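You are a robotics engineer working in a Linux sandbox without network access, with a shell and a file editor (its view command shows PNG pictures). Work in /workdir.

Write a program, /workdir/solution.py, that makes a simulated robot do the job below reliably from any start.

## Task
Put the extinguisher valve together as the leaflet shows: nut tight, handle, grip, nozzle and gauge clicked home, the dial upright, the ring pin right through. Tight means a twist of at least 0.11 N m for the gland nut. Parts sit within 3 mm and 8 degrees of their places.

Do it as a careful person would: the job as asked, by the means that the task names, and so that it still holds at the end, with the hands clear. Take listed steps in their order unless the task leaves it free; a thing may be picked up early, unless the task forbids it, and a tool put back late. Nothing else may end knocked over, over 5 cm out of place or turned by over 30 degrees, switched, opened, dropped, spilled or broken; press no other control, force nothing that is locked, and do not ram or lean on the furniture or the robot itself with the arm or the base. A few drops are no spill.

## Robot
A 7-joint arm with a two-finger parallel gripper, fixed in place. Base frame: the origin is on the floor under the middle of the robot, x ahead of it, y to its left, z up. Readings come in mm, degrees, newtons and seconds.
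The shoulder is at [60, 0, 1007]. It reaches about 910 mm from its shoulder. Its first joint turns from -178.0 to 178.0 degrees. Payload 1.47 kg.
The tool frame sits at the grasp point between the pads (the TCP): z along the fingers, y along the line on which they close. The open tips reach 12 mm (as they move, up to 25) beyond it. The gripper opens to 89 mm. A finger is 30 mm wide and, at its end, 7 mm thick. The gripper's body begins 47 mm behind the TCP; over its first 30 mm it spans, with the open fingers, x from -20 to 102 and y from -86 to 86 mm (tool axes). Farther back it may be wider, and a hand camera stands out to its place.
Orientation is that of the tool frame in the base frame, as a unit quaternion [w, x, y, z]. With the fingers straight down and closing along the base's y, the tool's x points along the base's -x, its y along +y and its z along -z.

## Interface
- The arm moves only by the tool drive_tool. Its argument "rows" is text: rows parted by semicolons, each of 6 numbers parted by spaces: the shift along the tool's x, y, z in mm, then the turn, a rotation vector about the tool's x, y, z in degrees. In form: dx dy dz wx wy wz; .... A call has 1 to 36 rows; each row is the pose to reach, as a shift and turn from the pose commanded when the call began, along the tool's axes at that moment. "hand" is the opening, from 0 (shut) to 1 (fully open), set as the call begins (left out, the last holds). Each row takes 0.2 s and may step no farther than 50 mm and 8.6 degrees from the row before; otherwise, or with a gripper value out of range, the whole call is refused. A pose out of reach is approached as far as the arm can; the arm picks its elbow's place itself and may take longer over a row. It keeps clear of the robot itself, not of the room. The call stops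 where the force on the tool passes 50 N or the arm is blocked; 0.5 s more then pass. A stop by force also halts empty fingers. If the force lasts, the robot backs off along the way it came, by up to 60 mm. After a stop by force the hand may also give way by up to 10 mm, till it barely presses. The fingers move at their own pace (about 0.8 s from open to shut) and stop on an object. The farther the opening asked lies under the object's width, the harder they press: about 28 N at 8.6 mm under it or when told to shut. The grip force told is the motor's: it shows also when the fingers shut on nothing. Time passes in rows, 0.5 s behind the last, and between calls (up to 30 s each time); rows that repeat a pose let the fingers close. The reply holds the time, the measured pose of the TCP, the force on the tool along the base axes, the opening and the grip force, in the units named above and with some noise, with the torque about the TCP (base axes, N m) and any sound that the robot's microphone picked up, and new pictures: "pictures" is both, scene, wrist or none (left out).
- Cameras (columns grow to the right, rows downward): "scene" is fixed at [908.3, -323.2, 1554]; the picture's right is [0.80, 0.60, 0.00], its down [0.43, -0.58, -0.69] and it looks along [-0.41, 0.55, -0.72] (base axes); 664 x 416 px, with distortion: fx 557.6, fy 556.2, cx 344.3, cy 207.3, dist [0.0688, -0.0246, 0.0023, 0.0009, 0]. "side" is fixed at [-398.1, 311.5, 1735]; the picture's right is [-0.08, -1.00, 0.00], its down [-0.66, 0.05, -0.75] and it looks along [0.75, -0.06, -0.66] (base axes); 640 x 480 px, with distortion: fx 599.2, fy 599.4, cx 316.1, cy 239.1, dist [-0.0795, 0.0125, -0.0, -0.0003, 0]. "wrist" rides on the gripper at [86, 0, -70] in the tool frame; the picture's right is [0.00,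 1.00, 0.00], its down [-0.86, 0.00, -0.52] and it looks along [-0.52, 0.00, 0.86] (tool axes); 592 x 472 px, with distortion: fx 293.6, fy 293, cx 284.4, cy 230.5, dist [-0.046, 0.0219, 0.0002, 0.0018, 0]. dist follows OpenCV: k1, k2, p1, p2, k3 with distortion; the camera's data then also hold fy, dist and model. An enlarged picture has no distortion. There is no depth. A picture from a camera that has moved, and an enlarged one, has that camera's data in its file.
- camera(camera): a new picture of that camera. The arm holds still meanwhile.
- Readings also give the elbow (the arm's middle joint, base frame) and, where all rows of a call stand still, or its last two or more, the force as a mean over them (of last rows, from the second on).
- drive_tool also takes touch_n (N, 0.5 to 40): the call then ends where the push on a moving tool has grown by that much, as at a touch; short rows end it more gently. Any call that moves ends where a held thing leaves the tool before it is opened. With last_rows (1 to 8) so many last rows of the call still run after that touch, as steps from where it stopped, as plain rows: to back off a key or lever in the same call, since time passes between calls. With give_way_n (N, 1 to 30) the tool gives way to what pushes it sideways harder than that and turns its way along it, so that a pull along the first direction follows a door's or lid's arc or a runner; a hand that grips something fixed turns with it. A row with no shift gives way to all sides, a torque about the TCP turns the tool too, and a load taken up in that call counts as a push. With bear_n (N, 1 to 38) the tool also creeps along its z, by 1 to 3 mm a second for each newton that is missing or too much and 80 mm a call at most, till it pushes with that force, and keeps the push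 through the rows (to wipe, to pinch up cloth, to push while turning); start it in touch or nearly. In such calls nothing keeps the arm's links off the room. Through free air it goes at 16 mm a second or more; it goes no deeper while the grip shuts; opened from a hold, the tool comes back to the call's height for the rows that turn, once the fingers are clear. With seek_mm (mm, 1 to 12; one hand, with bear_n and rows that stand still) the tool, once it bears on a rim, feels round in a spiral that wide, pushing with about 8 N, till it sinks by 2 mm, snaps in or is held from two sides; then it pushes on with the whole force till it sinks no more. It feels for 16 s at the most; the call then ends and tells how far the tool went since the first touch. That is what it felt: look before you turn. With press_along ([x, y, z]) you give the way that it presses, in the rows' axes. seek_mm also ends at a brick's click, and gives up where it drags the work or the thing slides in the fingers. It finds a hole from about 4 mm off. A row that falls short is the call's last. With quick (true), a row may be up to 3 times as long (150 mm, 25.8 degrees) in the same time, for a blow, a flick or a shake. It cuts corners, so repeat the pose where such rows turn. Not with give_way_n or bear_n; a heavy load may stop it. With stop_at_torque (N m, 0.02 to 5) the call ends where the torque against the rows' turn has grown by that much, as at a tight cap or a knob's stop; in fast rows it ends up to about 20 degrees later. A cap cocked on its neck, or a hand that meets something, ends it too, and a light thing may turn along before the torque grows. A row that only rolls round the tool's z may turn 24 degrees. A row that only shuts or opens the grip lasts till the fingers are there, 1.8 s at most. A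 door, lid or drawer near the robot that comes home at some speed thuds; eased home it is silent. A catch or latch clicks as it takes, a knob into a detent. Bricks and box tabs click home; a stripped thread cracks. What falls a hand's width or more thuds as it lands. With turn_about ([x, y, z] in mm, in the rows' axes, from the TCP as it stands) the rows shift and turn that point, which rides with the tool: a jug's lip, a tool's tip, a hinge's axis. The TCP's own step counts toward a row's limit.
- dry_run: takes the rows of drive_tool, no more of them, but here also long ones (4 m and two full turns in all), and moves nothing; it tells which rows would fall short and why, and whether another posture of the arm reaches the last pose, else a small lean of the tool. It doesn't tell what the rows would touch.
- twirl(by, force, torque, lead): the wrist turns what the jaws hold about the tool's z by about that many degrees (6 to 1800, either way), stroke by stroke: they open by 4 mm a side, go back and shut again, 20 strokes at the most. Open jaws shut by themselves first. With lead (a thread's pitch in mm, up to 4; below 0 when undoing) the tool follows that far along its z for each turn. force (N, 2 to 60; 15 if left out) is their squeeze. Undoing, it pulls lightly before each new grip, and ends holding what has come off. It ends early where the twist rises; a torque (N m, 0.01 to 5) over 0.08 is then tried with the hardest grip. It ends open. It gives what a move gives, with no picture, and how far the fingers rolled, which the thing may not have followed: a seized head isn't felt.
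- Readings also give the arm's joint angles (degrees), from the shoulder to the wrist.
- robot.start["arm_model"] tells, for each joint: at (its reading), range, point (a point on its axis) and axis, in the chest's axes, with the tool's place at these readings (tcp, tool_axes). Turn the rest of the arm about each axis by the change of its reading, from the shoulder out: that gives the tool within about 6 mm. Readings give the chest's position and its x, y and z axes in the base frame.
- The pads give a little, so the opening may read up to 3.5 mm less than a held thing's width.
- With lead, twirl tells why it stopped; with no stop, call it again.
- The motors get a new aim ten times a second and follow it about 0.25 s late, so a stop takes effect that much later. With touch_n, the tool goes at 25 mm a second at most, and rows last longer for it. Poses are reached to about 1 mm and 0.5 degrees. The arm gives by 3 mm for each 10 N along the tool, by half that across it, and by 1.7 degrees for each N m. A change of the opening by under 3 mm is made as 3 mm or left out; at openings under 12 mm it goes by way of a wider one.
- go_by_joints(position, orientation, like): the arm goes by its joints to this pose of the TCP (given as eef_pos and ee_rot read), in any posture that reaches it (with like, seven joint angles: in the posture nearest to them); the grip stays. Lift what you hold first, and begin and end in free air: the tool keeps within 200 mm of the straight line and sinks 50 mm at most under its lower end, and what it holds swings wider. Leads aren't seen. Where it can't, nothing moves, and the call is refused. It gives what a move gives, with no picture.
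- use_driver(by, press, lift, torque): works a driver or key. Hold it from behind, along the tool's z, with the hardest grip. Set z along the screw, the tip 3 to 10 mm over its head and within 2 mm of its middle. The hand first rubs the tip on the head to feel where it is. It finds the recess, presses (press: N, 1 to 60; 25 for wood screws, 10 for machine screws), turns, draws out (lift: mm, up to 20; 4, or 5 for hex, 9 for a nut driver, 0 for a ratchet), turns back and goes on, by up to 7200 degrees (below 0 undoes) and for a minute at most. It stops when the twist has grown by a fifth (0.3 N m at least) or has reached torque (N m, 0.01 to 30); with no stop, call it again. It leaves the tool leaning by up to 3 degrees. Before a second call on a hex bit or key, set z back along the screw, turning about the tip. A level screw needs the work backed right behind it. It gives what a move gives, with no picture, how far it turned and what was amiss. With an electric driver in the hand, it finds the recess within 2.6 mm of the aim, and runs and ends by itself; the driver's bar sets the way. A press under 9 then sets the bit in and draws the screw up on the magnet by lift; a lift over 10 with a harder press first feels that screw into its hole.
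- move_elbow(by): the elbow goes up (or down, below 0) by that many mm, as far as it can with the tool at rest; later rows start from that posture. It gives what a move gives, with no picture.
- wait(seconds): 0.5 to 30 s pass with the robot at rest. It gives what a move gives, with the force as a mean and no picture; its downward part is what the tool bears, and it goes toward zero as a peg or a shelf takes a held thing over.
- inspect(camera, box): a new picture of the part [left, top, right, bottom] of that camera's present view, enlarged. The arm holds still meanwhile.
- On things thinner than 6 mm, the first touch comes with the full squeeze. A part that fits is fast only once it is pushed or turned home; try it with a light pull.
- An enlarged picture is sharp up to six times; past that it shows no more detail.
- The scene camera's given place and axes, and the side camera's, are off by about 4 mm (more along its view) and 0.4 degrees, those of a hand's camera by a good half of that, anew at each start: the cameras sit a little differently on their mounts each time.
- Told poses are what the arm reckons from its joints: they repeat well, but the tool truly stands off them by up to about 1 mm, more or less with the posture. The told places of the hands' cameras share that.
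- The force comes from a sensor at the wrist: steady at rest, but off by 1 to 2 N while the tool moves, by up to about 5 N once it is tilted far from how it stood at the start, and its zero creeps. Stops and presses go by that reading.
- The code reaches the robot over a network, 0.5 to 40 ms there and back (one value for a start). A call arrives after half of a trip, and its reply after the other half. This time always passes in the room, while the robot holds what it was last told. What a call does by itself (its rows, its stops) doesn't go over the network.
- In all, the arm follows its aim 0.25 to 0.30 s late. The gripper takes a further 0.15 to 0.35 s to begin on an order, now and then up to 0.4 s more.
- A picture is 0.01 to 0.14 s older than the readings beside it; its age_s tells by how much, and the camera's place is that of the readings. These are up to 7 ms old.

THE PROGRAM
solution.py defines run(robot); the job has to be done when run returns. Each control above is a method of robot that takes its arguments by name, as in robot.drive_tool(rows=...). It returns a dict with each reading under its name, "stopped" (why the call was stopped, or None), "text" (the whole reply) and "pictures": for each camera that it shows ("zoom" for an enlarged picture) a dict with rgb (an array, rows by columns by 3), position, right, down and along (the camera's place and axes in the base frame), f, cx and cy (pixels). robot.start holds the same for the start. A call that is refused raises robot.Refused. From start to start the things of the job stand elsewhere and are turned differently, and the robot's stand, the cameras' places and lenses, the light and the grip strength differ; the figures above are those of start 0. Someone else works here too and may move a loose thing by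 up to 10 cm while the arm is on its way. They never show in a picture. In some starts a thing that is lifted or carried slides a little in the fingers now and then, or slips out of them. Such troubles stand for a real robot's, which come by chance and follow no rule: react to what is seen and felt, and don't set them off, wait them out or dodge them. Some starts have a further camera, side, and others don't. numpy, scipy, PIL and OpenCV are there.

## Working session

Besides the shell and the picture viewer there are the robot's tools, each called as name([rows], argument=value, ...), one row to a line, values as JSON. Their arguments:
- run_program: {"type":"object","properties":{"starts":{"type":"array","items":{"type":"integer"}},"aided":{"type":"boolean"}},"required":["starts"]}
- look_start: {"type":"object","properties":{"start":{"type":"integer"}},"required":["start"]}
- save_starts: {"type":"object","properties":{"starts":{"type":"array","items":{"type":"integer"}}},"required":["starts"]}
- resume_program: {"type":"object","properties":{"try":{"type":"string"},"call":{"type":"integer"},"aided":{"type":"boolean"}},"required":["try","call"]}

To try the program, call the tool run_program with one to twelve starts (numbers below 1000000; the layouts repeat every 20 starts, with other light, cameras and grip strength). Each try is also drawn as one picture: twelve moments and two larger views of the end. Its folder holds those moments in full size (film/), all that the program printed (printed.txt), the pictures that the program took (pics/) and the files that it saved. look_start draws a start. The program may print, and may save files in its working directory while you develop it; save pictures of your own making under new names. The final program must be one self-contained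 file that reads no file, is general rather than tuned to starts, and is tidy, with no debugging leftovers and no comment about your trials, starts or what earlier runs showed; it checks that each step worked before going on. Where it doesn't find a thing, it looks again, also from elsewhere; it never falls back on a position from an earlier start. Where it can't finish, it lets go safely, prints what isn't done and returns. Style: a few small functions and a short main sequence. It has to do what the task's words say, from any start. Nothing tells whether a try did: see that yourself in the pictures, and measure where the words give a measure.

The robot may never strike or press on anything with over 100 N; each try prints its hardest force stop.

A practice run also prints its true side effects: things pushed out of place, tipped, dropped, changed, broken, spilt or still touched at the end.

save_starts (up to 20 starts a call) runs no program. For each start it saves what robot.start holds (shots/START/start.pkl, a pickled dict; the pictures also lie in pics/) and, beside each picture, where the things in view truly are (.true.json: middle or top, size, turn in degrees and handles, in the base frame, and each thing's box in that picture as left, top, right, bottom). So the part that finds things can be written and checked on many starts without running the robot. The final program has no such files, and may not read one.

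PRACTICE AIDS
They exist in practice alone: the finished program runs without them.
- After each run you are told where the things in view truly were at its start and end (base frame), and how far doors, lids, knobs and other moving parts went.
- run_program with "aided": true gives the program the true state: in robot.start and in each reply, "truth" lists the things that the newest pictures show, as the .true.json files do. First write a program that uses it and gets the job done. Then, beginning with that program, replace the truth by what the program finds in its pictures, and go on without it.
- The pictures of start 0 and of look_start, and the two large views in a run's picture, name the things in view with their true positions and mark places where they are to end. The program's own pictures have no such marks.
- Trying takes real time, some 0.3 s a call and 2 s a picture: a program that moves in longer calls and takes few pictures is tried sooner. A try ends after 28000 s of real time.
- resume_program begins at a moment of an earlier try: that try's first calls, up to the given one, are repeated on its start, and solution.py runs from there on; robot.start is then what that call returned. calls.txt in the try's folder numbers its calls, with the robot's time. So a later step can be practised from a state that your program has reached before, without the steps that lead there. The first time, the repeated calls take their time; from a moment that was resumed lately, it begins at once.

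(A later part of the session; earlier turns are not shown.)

```bash
cd /workdir; cat src/5_*.py src/6_*.py
```

```text
# ---------------------------------------------------------------- the parts

@dataclass(eq=False)
class Holds:
    """Holds on a part that share the direction of the hand."""
    grasp: np.ndarray       # the tool's pose in the part's frame
    shifts: np.ndarray      # from there to each hold, along the tool's axes
    costs: np.ndarray
    width: float
    seats: bool             # firm enough to put the part home with

    def fitted(self, shape):
        """Those of the holds in which nothing but the pads touches the part."""
        hand = hand_shape(self.width + 1.5)
        free = clearances(hand, self.grasp, self.shifts @ self.grasp[:3, :3].T, [(shape, SAME)], 1) > 0
        return replace(self, shifts=self.shifts[free], costs=self.costs[free])


def pinches(patch, close, ahead, width, leans, least, seats=True, cost=0.):
    """Holds whose pads cover at least that share of a patch of the part's middle plane.

    To seat a part, the covered piece should be centred on the line of push, which runs through the patch's middle.
    """
    groups = []
    for lean, side in product(leans, (1, -1)):
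        z = apply(turn(close, lean), ahead)
        F = frame(z, side * np.cross(close, z), np.mean(patch, 0))
        x, _, depth = apply(inv(F), patch).T
        dx, dz = grid(range(-20, 21, 2), np.arange(depth.min() + 1, depth.max() + 6, 1.5)).T[:2, :, None]
        cover = ramp(15 - np.abs(x - dx), .5, 4) * ramp(dz - depth, 0, 4) * (dz - depth < 28)
        centres = cover @ patch / (cover.sum(1, keepdims=True) + 1e-6)
        off_pad, off_push = apply(inv(F), centres)[:, 0] - dx[:, 0], (centres - np.mean(patch, 0))[:, 0]
        costs = cost + 3 * (1 - cover.mean(1)) + (lean / 45) ** 2 + (off_pad / 20) ** 2 + seats * (off_push / 5) ** 2
        firm = cover.mean(1) >= least
        groups.append(Holds(F @ shift(-tip_reach(width) * Z), (dx * X + dz * Z)[firm], costs[firm], width, seats))
    return [group for group in groups if len(group.costs)]


def axis_patch(low, high):
    return np.outer(np.linspace(low, high, 12), Z)


@dataclass(eq=False)
class Part:
    name: str
    shape: Shape
    rests: list             # the ways in which it can lie, handiest first
    symmetries: list
    holds: list = ()
    seat: np.ndarray = None     # where the hand brings it, in the valve's frame
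    way: np.ndarray = None      # the direction in which it goes there
    lead: float = 0.            # the length of that way
    touch: float = 8.           # the force at which it counts as caught on that way
    entered: float = 3.     # how much of the way may then be left if it is rightly in
    force: float = 40.      # the hardest push that it gets while the fingers hold it
    sunk: float = None      # its height when it stands in the holder
    settles: float = 0.     # how far it goes on from there
    clicks: bool = False
    stopovers: list = None      # the ways in which to set it down, if not its rests
    headings: int = 0       # in how many directions to try it when looking for it
    wobble: float = .5      # how far it may swing towards a pad
    pose: np.ndarray = None
    plan: object = None
    seating: object = None      # the last plan that led to its seat
    placed: bool = False        # it is at its seat, if not yet home
    pushes: int = 0         # how often it was pushed or turned there since
    secured: bool = False       # it has clicked, is tight or was felt to be all the way in
    home: bool = False
    guesses: tuple = ()

    def __post_init__(self):
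        self.stopovers, self.headings = self.stopovers or self.rests, self.headings or max(16, int(self.shape.radius))
        self.rests = [shift(-self.landmark(R)[1] * [1, 1, 0] - bottom(self.shape, R) * Z) @ R for R in self.rests]
        self.holds = [group for group in (group.fitted(self.shape) for group in self.holds) if len(group.costs)]

    def landmark(self, T):
        """The main colour, and a point of it that lies high up and near the middle."""
        main = np.bincount(self.shape.colours).argmax()
        points = apply(T, self.shape.painted[self.shape.colours == main])
        merit = points[:, 2] - .2 * norm((points - points.mean(0))[:, :2])
        return COLOURS[main], points[np.argmax(merit.round(2))]

    def placements(self, rest, count):
        """A rest at so many turns about the upright, unless they are all alike."""
        return [rest] if len(self.symmetries) > 2 and abs(rest[2, 2]) > .99 else [S @ rest for S in spins(360 / count)]


BONNET = Part("bonnet", bonnet_shape(), [SAME], spins(90))
ROUND, ON_SIDES = spins(15), [turn(X, 90), turn(X, -90)]
FROM_FRONT = pose(np.column_stack([X, Z, -Y]))
STEEP, FLAT = (0, 15, 30, 38, 45, 52, 60), (60, 70, 80, 90, 105, 120, 135, 150)      # leans of the hand
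EITHER_WAY = sorted({k * lean for lean in STEEP for k in (1, -1)})


def tipped(by):
    return turn(Y, by)


def spring():
    holds = pinches(axis_patch(13, 23.5), Y, -Z, 14, STEEP, .25)
    holds += pinches(axis_patch(4, 20), Y, -Z, 14, (80, 90), .3, False)
    holds += pinches(2.5 * around(Z, 6) + 12 * Z, Z, X, 24, (0,), .6, False, 2)
    symmetries = ROUND + [shift(24 * Z) @ tipped(180) @ S for S in ROUND]
    return Part("spring", spring_shape(), [SAME, tipped(90)], symmetries, holds,
                seat=shift(94.5 * Z), way=-Z, lead=16, touch=3, sunk=17.8, settles=30.5)


def stem():
    holds = pinches(axis_patch(27, 42), Y, -Z, 8, STEEP, .15)
    holds += pinches(axis_patch(10, 16), Y, -Z, 15.8, (80, 90, 100), .5, False)
    return Part("stem", stem_shape(), [SAME, tipped(98)], ROUND, holds,
                seat=shift(79 * Z), way=-Z, lead=28, touch=4, sunk=8.8)


def gland_nut():
    holds = pinches(axis_patch(3, 15.5), Y, -Z, 27, STEEP, .4)
    holds += pinches(axis_patch(.5, 15.5), Y, -Z, 27, FLAT, .15, False)
    return Part("gland nut", nut_shape(), [SAME, tipped(90), tipped(180)], ROUND, holds,
                seat=shift(94.2 * Z), way=-Z, lead=36, touch=4, settles=5, stopovers=[SAME, tipped(90)])


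def handle():
    holds = pinches([(x, 0, z) for x in (-6, 2, 10) for z in range(28, 51, 4)], Y, -Z, 37.6, EITHER_WAY, .6)
    holds += pinches([(x, 0, z) for x in (-6, 2, 10) for z in range(4, 51, 8)], Y, -X, 37.6, EITHER_WAY, .25, False, 2)
    for k in (1, -1):
        lever = grid(range(-56, -35, 4), (0, 3 * k, 6 * k), 5)
        holds += pinches(lever, Z, -k * Y, 9.3, (-40, -20, 0, 20, 40), .6, False, 2)
    for k, (z, leans) in product((1, -1), ((24, (35, 42, 48, 54, 70, 90)), (3, (110, 125, 135, 145)))):
        holds += pinches(axis_patch(z, z + 21) + (2, 17.3 * k, 0), X, -Z, 45.7, -k * np.array(leans), .4, False)
    lying = [SAME, *ON_SIDES, tipped(211), tipped(180), tipped(90)]
    return Part("handle", handle_shape(), lying + [tipped(-5.7) @ S for S in ON_SIDES], [SAME], holds,
                seat=shift(77 * Z), way=-Z, lead=54, touch=6, entered=5, clicks=True, stopovers=lying)


def grip():
    holds = pinches([(x, 0, z) for x in range(-32, -7, 2) for z in (11.5, 13.5, 15.5)], Y, -Z, 27.8, EITHER_WAY, .2)
    holds += pinches([(x, 0, z) for x in range(-8, 8, 4) for z in (4, 8, 12)], Y, -X, 27.8, EITHER_WAY, .3, False, 2)
    for k in (1, -1):
        holds += pinches(grid(range(-38, -13, 4), (7 * k, 11 * k), 8), Z, -k * Y, 15.8, (-30, 0, 30), .4, False, 2)
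    stopovers = [SAME, turn(X, 42), turn(X, -42), tipped(-65), *ON_SIDES, tipped(185.8)]
    return Part("grip", grip_shape(), [SAME, tipped(185.8), *ON_SIDES], [SAME], holds,
                seat=shift([20, 0, 124]), way=-Z, lead=16, touch=6, entered=4.5, clicks=True, stopovers=stopovers)


def ring_pin():
    ring = 59.5 * Z
    holds = pinches(ring + 12.8 * around(Y, 20), Y, -Z, 4, EITHER_WAY, .4)
    holds += [g for k in (1, -1) for g in pinches([ring + 2 * k * Y], X, k * Y, 28.6, (-15, 0, 15), .9, cost=2)]
    holds += [g for k in (1, -1) for g in pinches([ring], X, k * Y, 28.6, (0,), .2, False, 2)]
    return Part("ring pin", pin_shape(), [turn(X, 90)], spins(180), holds,
                seat=shift([-11.9, 26, 119]) @ FROM_FRONT, way=Y, lead=51, touch=6, sunk=4.2, headings=90)


def gauge():
    """It is seated only in holds that leave its dial in sight, and gently: sliding in the fingers would turn it."""
    holds = [g for S in ROUND for g in pinches(axis_patch(12, 23), S[:3, 1], -Z, 30, STEEP, .55)]
    holds = [replace(g, seats=angle((g.grasp @ CAMERA)[:3, 3], Z) < 62) for g in holds]
    holds += [g for S in spins(30) for g in pinches(axis_patch(10.5, 23), S[:3, 1], -Z, 30, FLAT[3:], .2, False)]
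    for d in around(Z, 12):
        holds += pinches(np.outer(range(6, 14), d) + 17 * Z, Z, -d, 16, (0,), .5, False, 2)
    on_rim, aslant = ([tipped(by) @ S for S in spins(90)] for by in (90, 41))
    return Part("gauge", gauge_shape(), [SAME, *on_rim, *aslant, tipped(180)], [SAME], holds,
                seat=shift([0, -19.2, 60]) @ FROM_FRONT, way=Y, lead=17, touch=6, entered=4.5, sunk=8.8, clicks=True,
                force=15, stopovers=[SAME, *on_rim])


def nozzle():
    holds = pinches(axis_patch(32, 41), Y, -Z, 19.4, (45, 60, 70, 80, 86, 95), .4)
    holds += pinches(axis_patch(51, 55), Y, -Z, 23, STEEP[2:] + FLAT[1:4], .8, False)
    holds += pinches(axis_patch(10, 19), Y, Z, 16, STEEP[2:] + FLAT[1:4], .3, False)
    holds += pinches(2.5 * around(Z, 6) + 27.6 * Z, Z, X, 55.2, (0,), .6, False, 2)
    return Part("nozzle", nozzle_shape(), [tipped(85.7), tipped(180), SAME], ROUND, holds,
                seat=shift([21, 0, 60]) @ tipped(90), way=-X, lead=17, touch=3, entered=6.8, sunk=8.8, clicks=True,
                wobble=3, stopovers=[tipped(85.7), tipped(180)])


def make_parts():
    """The parts in the leaflet's order."""
    return [spring(), stem(), gland_nut(), handle(), grip(), ring_pin(), gauge(), nozzle()]


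# ---------------------------------------------------------------- moving among the things

BENCH_HEIGHT = 750.


def between(T, U, count):
    way = twist(inv(T) @ U)
    return [T @ nudge(way * k / count) for k in range(1, count + 1)]


class Cell(Arm):
    """The arm together with what is known of the bench around it."""

    def __init__(self, robot):
        self.valve = shift(BENCH_HEIGHT * Z)
        self.fixtures, self.strangers, self.outline, self.parts = [], [], None, make_parts()
        self.held, self.in_hand = None, SAME
        super().__init__(robot)

    def call(self, control, **arguments):
        reply = super().call(control, **arguments)
        if self.held and (self.opening < 1.5 or "left the tool" in str(reply.get("stopped"))):
            part, self.held, self.aim = self.held, None, self.T
            part.pose = None
            raise Trouble(f"the {part.name} slipped out of the fingers")
        return reply

    @property
    def carried(self):
        return self.T @ self.in_hand

    @property
    def table(self):
        return self.valve[2, 3]

    def way(self, part):
        return self.valve[:3, :3] @ part.way

    def from_edge(self, points):
        """How far inside the bench's outline the points lie."""
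        return -(points[..., :2] @ self.outline[:, :2].T + self.outline[:, 2]).max(-1)

    def things(self, *without):
        placed = [(p.shape, p.pose) for p in self.parts if p.pose is not None and p not in (self.held, *without)]
        return self.fixtures + self.strangers + placed

    def screened(self, views):
        """The views, with the valve marked as hiding what lies behind it."""
        for view in views:
            view.screens += [(UPRIGHT, self.valve)] + [(p.shape, p.pose) for p in self.parts if p.home]
        return views

    def moving(self, T):
        return [(hand_shape(round(self.opening)), T)] + ([(self.held.shape, T @ self.in_hand)] if self.held else [])

    def lowest(self, T):
        return min(bottom(*thing) for thing in self.moving(T)) - self.table

    def gap(self, T, within):
        return min(clearance(*thing, self.things(), within) for thing in self.moving(T))

    def raised(self, T, q, height):
        """A pose and posture above T at the given height: drawn in, pushed out or steeper, as the reach needs."""
        if self.lowest(T) >= height:
            return T, q
        inward, downward = unit((self.chain.shoulder - T[:3, 3]) * [1, 1, 0]), np.cross(T[:3, 2], -Z) @ T[:3, :3]
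        goals = [shift((height - self.lowest(U)) * Z + pull * inward) @ U
                 for U in (T, T @ nudge([0, 0, 0, *55 * downward])) for pull in (0, 30, -40, 70, -80, 120, 190)]
        postures, reached = self.chain.solve(goals, q)
        least = self.gap(T, 7) - 1.5
        for i in np.argsort(np.isinf(self.chain.strain(postures, self.table)), kind="stable"):
            if reached[i] and all(self.gap(U, 8) > least for U in between(T, goals[i], 8)):
                return goals[i], postures[i]
        return None

    def travel(self, T, q, **guard):
        """Go up, over by the joints and down to pose T in posture q, as low as is safe."""
        self.aim = self.T
        for height in (105, 150, 200, 260, 340):
            start, end = self.raised(self.aim, self.q, height), self.raised(T, q, height)
            if not (start and end):
                continue
            postures = np.linspace(start[1], end[1], 37)
            poses = self.chain.forward(postures)[0]
            least = min(self.gap(start[0], 30) - 8, self.gap(end[0], 30) - 8)
            if all(self.lowest(U) > 85 and self.gap(U, 30) > max(least, 3) for U in poses):
                break
        else:
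            raise Trouble("no free way was found")
        if start[0] is not self.aim:
            self.glide(start[0])
        poses[-1], hop = end[0], 36 // int(np.clip(np.ceil(np.abs(start[1] - end[1])[:6].max() / 70), 1, 4))
        for k in range(hop, 37, hop):
            self.swing(poses[k - hop + 1:k + 1], postures[k])
        if end[0] is not T:
            self.glide(T, **guard)

    def look(self, point, radius, side=0, elevation=55, distance=200, roll=None, subject=None):
        """A picture of the point from about `side` degrees off the direction in which the robot stands."""
        toward = self.chain.shoulder - point
        azimuth = np.degrees(np.arctan2(toward[1], toward[0])) + side
        changes = np.array(list(product((0, -25, 25, -50, 50), (0, -14, 14, 28), range(0, 360, 45))))
        ways = [heading(azimuth + a, min(elevation + e, 88)) for a, e, _ in changes]
        goals = [frame(-way, np.cross(Z, way), point + distance * way) @ turn(Z, spin) @ inv(CAMERA @ self.mount)
                 for way, spin in zip(ways, changes[:, 2])]
        postures, strain = self.chain.postures(goals, self.table)
        cost = strain + (changes[:, 0] / 25) ** 2 + (changes[:, 1] / 18) ** 2 + norm(postures - self.q) / 150
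        if roll is not None:
            cost += 6 * (1 - np.cos(np.radians(changes[:, 2] - roll)))
        for shape, U in self.things(subject) if subject else ():
            cost += 4 * shape.hides(apply(inv(U), point + distance * np.array(ways)), apply(inv(U), point), -4)
        for i in np.argsort(cost)[:np.isfinite(cost).sum()]:
            if self.lowest(goals[i]) > 50 and self.gap(goals[i], 25) >= 25:
                with suppress(Trouble):
                    self.travel(goals[i], postures[i])
                    if self.opening < 80 and clearance(hand_shape(FULL_OPENING), self.T, self.things()) > 8:
                        self.fingers(FULL_OPENING)
                    return self.picture(point, radius)
        if distance > 450:
            raise Trouble("no place to look from was found")
        return self.look(point, radius, side, elevation, distance + 70, roll, subject)
```

```bash
cd /workdir; cat src/7_*.py src/8_*.py
```

```text
# ---------------------------------------------------------------- finding the things

WORK_PLACE = grid(range(-345, 440, 3), range(-230, 210, 3))


def sight_valve(cell, view):
    """Placements of the valve's jig at the blue patches of a picture, as (score, pose)."""
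    mask = cv2.morphologyEx((view.colours()[0] > .5).astype(np.uint8), cv2.MORPH_CLOSE, np.ones((5, 5)))
    _, _, sizes, centres = cv2.connectedComponentsWithStats(mask)
    found = []
    for size, centre in zip(sizes[1:, 4], centres[1:]):
        spot = view.on_plane(centre, cell.table + 10) - 10 * Z
        area = size * (norm(spot - view.eye) / view.f) ** 2 / max(.2, unit(view.eye - spot)[2])
        if 1500 < area < 20000 and norm((spot - cell.chain.shoulder)[:2]) < 1000:
            facing = [S for S in spins(10) if S[:3, 1] @ (spot - cell.chain.shoulder) > 0]
            found += search(BODY, facing, spot + grid(*[range(-24, 25, 3)] * 2), [view], 4, 1)
    return found


def valve_sightings(cell):
    """Likely poses of the valve: from the fixed cameras first, then from the wrist on a round over the bench."""
    fixed = [View(picture) for name, picture in cell.robot.start["pictures"].items() if name != "wrist"]
    rounds = ([cell.look((cell.chain.shoulder + 520 * heading(a)) * [1, 1, 0] + cell.table * Z, 600, 0, 65, 500)]
              for a in (15, -35, 65, -80, 110))
    for views in chain([fixed], rounds):
        found = sorted((f for view in views for f in sight_valve(cell, view)), key=lambda f: -f[0])
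        yield from (T for score, T in found[:2] if score > .55)


def measure_valve(cell, T):
    """Fit the valve body from many sides, and measure on it how the wrist camera sits on its mount. True if it fits."""
    cell.fixtures = [(BODY, T), (LEAFLET, T @ shift(150 * Y))]
    views = [cell.look(apply(T, 45 * Z), 110, 0, 70, 320)]
    pixels = views[0].rgb.reshape(-1, 3)
    cell.wood = views[0].wood = np.median(pixels[pixels[:, 0] > 1.2 * pixels[:, 2]], 0)
    turns = [pose(T[:3, :3]) @ turn(Z, a) for a in range(-12, 13, 3)]
    found = search(BODY, turns, T[:3, 3] + grid(*[range(-20, 21, 2)] * 2), views, 2.5, 1)
    if not found:
        return False
    T = found[0][1]
    ways = [(-75, 45, 200), (-40, 60, 420), (0, 78, 185, 0), (0, 78, 400, 90), (0, 78, 185, 180), (0, 78, 400, 270),
            (40, 60, 420), (75, 45, 200), (0, 42, 200)]
    views += [cell.look(apply(T, 50 * Z), 80, *way) for way in ways]
    T, score = fit(BODY, T, views, (6, 6, 10, .02, .02, 4), mount_play=(3, 3, 5, .4, .4, .4),
                   reaches=(6, 5, 4, 3, 2.5, 2, 1.5, 1.2, .8, .6, .5))
    if score > .35:
        cell.valve, cell.mount = T, inv(views[0].told) @ views[0].T
        cell.fixtures = [(BODY, T), (LEAFLET, T @ shift(150 * Y))]
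    return score > .35


def find_valve(cell):
    if not any(measure_valve(cell, T) for T in valve_sightings(cell)):
        raise Lost("the valve body was not found")


def survey(cell, side):
    """Pictures of the whole work place, from two directions."""
    tiles = apply(cell.valve, grid((-200, 30, 260), (-105, 80)))
    return cell.screened([cell.look(tile, 150, side + k, 58, 400) for k in (-35, 35) for tile in tiles])


def coloured(views, colour, points):
    """For each point, the share of the pictures that show the colour there."""
    votes, count = np.zeros(len(points)), np.zeros(len(points))
    for view in views:
        seen = view.read(view.clear, points)
        votes += seen * view.read(view.evidence(view.f / 120)[BINS + COLOURS.index(colour)], points) / 100
        count += seen
    return votes / np.maximum(count, 1)


def find_fixtures(cell, views):
    """The leaflet, the parts' holder and the outline of the bench."""
    area, facing = apply(cell.valve, WORK_PLACE), pose(cell.valve[:3, :3])
    spots = apply(cell.valve, grid(range(-150, 151, 5), range(125, 230, 4)))
    spots = spots[(coloured(views, "bright", spots + apply(facing, (0, 4, 9))) > .5)
                  & (coloured(views, "wood", spots - apply(facing, 9 * Y)) > .5)]
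    leaflet = search(LEAFLET, [facing @ turn(Z, a) for a in np.arange(-21, 21, 1.2)], spots, views, 4, 1)
    spots = area[coloured(views, "dark", area + 18 * Z) > .5]
    spots = spots[np.mean([coloured(views, "dark", spots + 18 * Z + 48 * d) for d in around(Z, 12)], 0) > .75]
    holder = search(HOLDER, spins(3, 180), spots, views, 3.5, 1)
    if leaflet and leaflet[0][0] > .45:
        cell.fixtures[1] = LEAFLET, leaflet[0][1]
    if holder and holder[0][0] > .45:
        T = fit(HOLDER, holder[0][1], views, (4, 4, .2, 0, 0, 3), reaches=(4, 3, 2, 1.5, 1))[0]
        cell.fixtures[2:] = [(HOLDER, T)]
    cell.outline = ConvexHull(area[coloured(views, "wood", area) > .9][:, :2]).equations


def floor_spots(cell):
    """Points of the work place, each at the height of what is there to lie on."""
    spots = apply(cell.valve, WORK_PLACE)
    spots = spots[cell.from_edge(spots) > -10]
    for shape, T in cell.fixtures:
        covered = shape.contains(apply(inv(T), spots + 6 * Z))
        if shape is LEAFLET:
            spots = spots[~covered]
        else:
            spots[covered, 2] += 17.8 if shape is HOLDER else 9.8
    return spots


@dataclass(eq=False)
class Sighting:
    part: Part
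    pose: np.ndarray
    score: float
    doubt: float            # how unusual it is to lie like that
    lean: float             # how unusual it is to lean there

    @property
    def middle(self):
        return apply(self.pose, self.part.shape.middle)

    def about_turned(self):
        return replace(self, pose=shift(self.middle) @ turn(Z, 180) @ shift(-self.middle) @ self.pose)

    def overlaps(self, other):
        gap = clearance(self.part.shape, self.pose, [(other.part.shape, other.pose)], 0)
        return gap < -1.5 or norm(self.middle - other.middle) < 8


def ranked(sightings):
    return sorted((f for f in sightings if f.score > .4), key=lambda f: -f.score)


def refine(cell, sighting, views, slack, loose=False):
    """The sighting fitted closely and rated. A loose fit lets the part lean."""
    play = (3, 3, 3, 6, 6, 6) if loose else (3, 3, .6, 0, 0, 8)
    T, score = matched(sighting.part.shape, sighting.pose, views, play, cell.fixtures[2:], slack=slack)
    return replace(sighting, pose=T, score=score - sighting.doubt - sighting.lean * loose)


def trials(cell, part, views, floor):
    """The ways in which a part may lie, as (number of the rest, pose, spots where its colour shows)."""
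    sockets = [s for shape, T in cell.fixtures if shape is HOLDER and part.sunk for s in apply(T, SOCKETS)]
    for socket in sockets:
        if norm((floor - socket)[:, :2]).min(initial=9) < 5:
            yield 0, SAME, socket + grid((-2, 0, 2), (-2, 0, 2), part.sunk)
    for number, rest in enumerate(part.rests):
        colour, landmark = part.landmark(rest)
        yield number, rest, floor[coloured(views, colour, floor + landmark) > .45]


def sightings(cell, part, views, slack, floor, expected=()):
    """Distinct likely placements of a part, best first. Unless it is expected here, rarer rests are a last resort."""
    found = [refine(cell, Sighting(part, T, 0, .03, .1), views, slack) for T in expected]
    for number, rest, spots in trials(cell, part, views, floor):
        for score, T in search(part.shape, part.placements(rest, part.headings), spots, views, slack):
            borne = cell.from_edge(apply(T, part.shape.middle)) > 4
            if score > .4 and borne and (rest is SAME or clearance(part.shape, T, cell.fixtures, 0) > -4.5):
                perched = rest is not SAME and bottom(part.shape, T) > cell.table + 5
                doubt, lean = .03 * min(number, 2) + .08 * perched, .04 if rest is SAME else .15
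                found.append(refine(cell, Sighting(part, T, score, doubt, lean), views, slack))
        if not expected and any(f.score > .7 for f in found):
            break
    found = ranked(found + [refine(cell, f.about_turned(), views, slack) for f in ranked(found)[:3]])
    found = ranked(found + [refine(cell, f, views, slack, True) for f in found[:2]])
    return [f for i, f in enumerate(found) if not any(f.overlaps(better) for better in found[:i])]


def recognise(cell, views, slack, floor, wanted=None, expected=()):
    """Sightings of all loose things, best first. One that shares its place with another loses by it."""
    found = []
    for part in [BONNET, *(p for p in cell.parts[::-1] if not p.home)]:
        found += sightings(cell, part, views, slack, floor, expected if part is wanted else ())
        for f in found:
            if f.part is part and f.score > .75 and not wanted and part is not BONNET:
                floor = floor[~part.shape.contains(apply(inv(f.pose), floor * [1, 1, 0] + f.middle * Z))]
    rivals = [max((g.score for g in found if g is not f and g.overlaps(f)), default=0) for f in found]
    return ranked(replace(f, score=f.score - .2 * ramp(rival - f.score, -.1, .2)) for f, rival in zip(found, rivals))


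def allotted(parts, found):
    """One sighting for as many of the parts as can have one, no two in the same place, with the best total score."""
    found = [f for f in found if f.part in parts]
    merit, choices = np.zeros((len(parts), len(found))), {}
    for f in reversed(found):
        slot = parts.index(f.part), next(i for i, g in enumerate(found) if g.overlaps(f))
        merit[slot], choices[slot] = f.score - .3, f
    return [choices[slot] for slot in zip(*linear_sum_assignment(merit, maximize=True)) if slot in choices]


def take_stock(cell, side):
    """Survey the bench and note where each thing is most likely to be."""
    views = survey(cell, side)
    find_fixtures(cell, views)
    found, loose = recognise(cell, views, 3, floor_spots(cell)), [p for p in cell.parts if not p.home]
    chosen = allotted(loose, found)
    cell.strangers = [(BONNET.shape, f.pose) for f in found
                      if f.part is BONNET and f.score > .6 and not any(f.overlaps(g) for g in chosen)]
    for part in loose:
        guesses = sorted((f for f in found if f.part is part), key=lambda f: f not in chosen)[:3]
        part.guesses = [f.pose for f in guesses]
        if guesses and (part.pose is None or guesses[0].score > .7):
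            part.pose = part.guesses[0]


def read_dial(part, T, views):
    """The part's pose, for the gauge turned about its axis as the dial shows: by its green field, then by its lines."""
    slants = [angle(view.eye - apply(T, 25 * Z), T[:3, 2]) for view in views]
    if part.name != "gauge" or min(slants) > 68:
        return T
    view, ring = views[np.argmin(slants)], around(Z, 180)
    face = fit(part.shape, T, [view], (1, 1, .1, .1, .1, 0), axes=T)[0] @ shift(25 * Z)
    x, y, _ = coloured([view], "green", apply(face, 8 * ring)) @ ring
    fits = [fit(DIAL, face @ turn(Z, a), [view], (1, 1, .1, .1, .1, 30), axes=face, reaches=(2, 1.5, 1, .7, .5, .4),
                tolerance=.25) for a in (np.degrees(np.arctan2(-x, y + 1e-3)), 0, -10, 10)]
    seen, score = max(fits, key=lambda f: f[1])
    note("dial %.1f (%.2f)" % (twist(inv(face) @ seen)[5], score))
    return T @ turn(Z, twist(inv(face) @ seen)[5]) if score > .5 else T


def examine(cell, part, T, least=.55):
    """Look closely at where the part should be, and take over its exact pose if it is there."""
    middle, radius = apply(T, part.shape.middle), part.shape.radius
    views = [cell.look(middle, 1.15 * radius + 22, side, 52, 190 + radius, subject=part) for side in (-50, 50)]
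    cell.fixtures[2:] = [(HOLDER, fit(HOLDER, U, views, (1, 1, .1, 0, 0, .5), cell.things()[3:])[0])
                         for _, U in cell.fixtures[2:]]
    floor = floor_spots(cell)
    floor = floor[norm((floor - middle)[:, :2]) < radius + 20]
    found = recognise(cell, cell.screened(views), 2.4, floor, part, [T])
    found = [f for f in found if f.part is part and f.score > least]
    if found:
        part.pose = read_dial(part, found[0].pose, views)
    return bool(found)


def locate(cell, part):
    """Find the part exactly; if it is not where it was last seen, survey the bench again from other sides."""
    if part.pose is not None and examine(cell, part, part.pose):
        return
    for side, least in ((0, .52), (40, .48), (-40, .44)):
        part.pose = None
        take_stock(cell, side)
        if any(examine(cell, part, guess, least) for guess in part.guesses):
            return
    part.pose = None
    raise Lost(f"the {part.name} was not found")


# ---------------------------------------------------------------- choosing holds

MARGIN = 9      # how much wider than a part the fingers open


@dataclass(eq=False)
class Plan:
    """One hold, with the part's pose and the arm's posture where it is taken and where it is brought."""
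    cost: float
    group: Holds
    grasp: np.ndarray
    poses: list
    postures: list
    seating: bool


class Site:
    """How easily each of a part's holds can be had while the part is at some pose."""

    def __init__(self, cell, part, T, overrun=(0, 0, 0)):
        self.cell, self.part, self.overrun, self.rated = cell, part, overrun, {}
        self.floor = min(cell.table + 4, bottom(part.shape, T))
        self.poses = np.array([T @ S for S in part.symmetries])
        goals = np.array([self.poses @ group.grasp for group in part.holds])
        self.strain, self.postures = np.full(goals.shape[:2], np.inf), np.zeros((*goals.shape[:2], 7))
        downward = goals[..., 2, 2] < .1
        if downward.any():
            self.postures[downward], self.strain[downward] = cell.chain.postures(goals[downward], cell.table)

    def rate(self, number):
        """Costs of a group's holds for each of the part's equivalent poses."""
        if number not in self.rated:
            group, strain = self.part.holds[number], self.strain[number]
            costs = self.rated[number] = np.full((len(strain), len(group.costs)), np.inf)
            for i in np.argsort(strain):
                T = self.poses[i] @ group.grasp
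                moves = group.shifts @ T[:3, :3].T + self.overrun
                low = bottom(hand_shape(group.width), T) + moves[:, 2] - self.floor
                if strain[i] < costs.min() + 1 and low.max() > 0:
                    gaps = clearances(hand_shape(group.width, MARGIN), T, moves, self.cell.things(self.part), 8)
                    crowding = 4 * ramp(low, 3, 0) + 5 * ramp(gaps, 3, .3) + ramp(gaps, 8, 3)
                    costs[i] = np.where((low > 0) & (gaps > .3), strain[i] + crowding, np.inf)
        return self.rated[number]


def best_hold(here, there, seating):
    """The cheapest Plan that takes the part from one site to the other, or None."""
    groups, best = here.part.holds, None
    least = [group.costs.min() if group.seats or not seating else np.inf for group in groups]
    bounds = here.strain.min(1) + there.strain.min(1) + least
    for n in np.argsort(bounds):
        if bounds[n] >= (best.cost if best else np.inf):
            break
        costs = groups[n].costs + here.rate(n).min(0) + there.rate(n).min(0)
        k = costs.argmin()
        if costs[k] < (best.cost if best else np.inf):
            ends = [(site, site.rate(n)[:, k].argmin()) for site in (here, there)]
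            best = Plan(costs[k], groups[n], groups[n].grasp @ shift(groups[n].shifts[k]),
                        [site.poses[i] for site, i in ends], [site.postures[n, i] for site, i in ends], seating)
    return best


def free_spots(cell, part):
    """Places on the bench to set the part down at: the roomiest within easy reach first."""
    spots = apply(cell.valve, grid(range(-260, 281, 20), range(-180, 141, 20)))
    spots = spots[cell.from_edge(spots) > part.shape.radius + 12]
    clouds = [apply(T, shape.cloud[::4]) for shape, T in cell.things(part)]
    room = np.min([norm(spots[:, None, :2] - cloud[:, :2]).min(1) for cloud in clouds], 0) - part.shape.radius
    reach = norm((spots - cell.chain.shoulder)[:, :2])
    cost = ((reach - 520) / 110) ** 2 + 4 * ramp(room, 80, 0) + 2 * ramp(cell.from_edge(spots), 110, 30)
    floor, chosen = floor_spots(cell), []
    for i in np.argsort(cost):
        level = floor[norm(floor - spots[i]).argmin()]
        if room[i] > 5 and norm(level - spots[i]) < 4 and all(norm(spots[i] - other) > 90 for other in chosen):
            chosen.append(spots[i])
    return chosen[:2]


def stood(part, T, spot):
    """The pose, turned like T, in which the part stands on a spot."""
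    return shift(spot - apply(T, part.shape.middle) * [1, 1, 0] - bottom(part.shape, T) * Z) @ T


def ledges(cell, part):
    """Poses in which the pin lies on the holder with its ring over the edge, where the fingers can reach below it."""
    tips = ((0, 2, -30), (0, 2, 30), (90, 32, 0))
    flat = [S @ turn(Z, side) @ shift((out, aside, 19.7)) @ tipped(90) @ turn(Z, 90)
            for S in spins(180) for side, out, aside in tips]
    poses = [T @ U for shape, T in cell.fixtures if shape is HOLDER for U in flat]
    return [T for T in poses if clearance(part.shape, T, cell.things(part)[3:], 5) > 4]


def cheapest(site, goals):
    """The best Plan from a site to one of the goals, its cost including the way on from there; or None."""
    plans = [(best_hold(site, goal, onward == 0), onward) for goal, onward in goals]
    return min((replace(p, cost=p.cost + onward) for p, onward in plans if p), key=lambda p: p.cost, default=None)


def best_stopover(cell, part, here, seat):
    """A Plan that sets the part down so that it can be taken better; or None."""
    spots, known = free_spots(cell, part), [(seat, 0)]
    for T in part.stopovers:
        places = [stood(part, U, spot) for spot, U in product(spots, part.placements(T, 12))]
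        sites = [Site(cell, part, U) for U in (ledges(cell, part) if part.name == "ring pin" else places)]
        onward = [cheapest(site, known) for site in sites]
        goals = sorted(((site, 3 + (p.cost if p else 30)) for site, p in zip(sites, onward)), key=lambda g: g[1])
        plan = cheapest(here, goals)
        if plan:
            return plan
        known += goals[:4]


def choose_plan(cell, part):
    """Straight to the seat if that is handy, else by way of the bench; or None. A dial is first read from above."""
    here = Site(cell, part, part.pose)
    seat = Site(cell, part, cell.valve @ part.seat, 1.5 * part.clicks * cell.way(part))
    plans = [best_hold(here, seat, True)] if part.name != "gauge" or part.pose[2, 2] > .9 else [None]
    if not plans[0] or plans[0].cost > 9:
        plans.append(best_stopover(cell, part, here, seat))
    return min(filter(None, plans), key=lambda p: p.cost, default=None)
```

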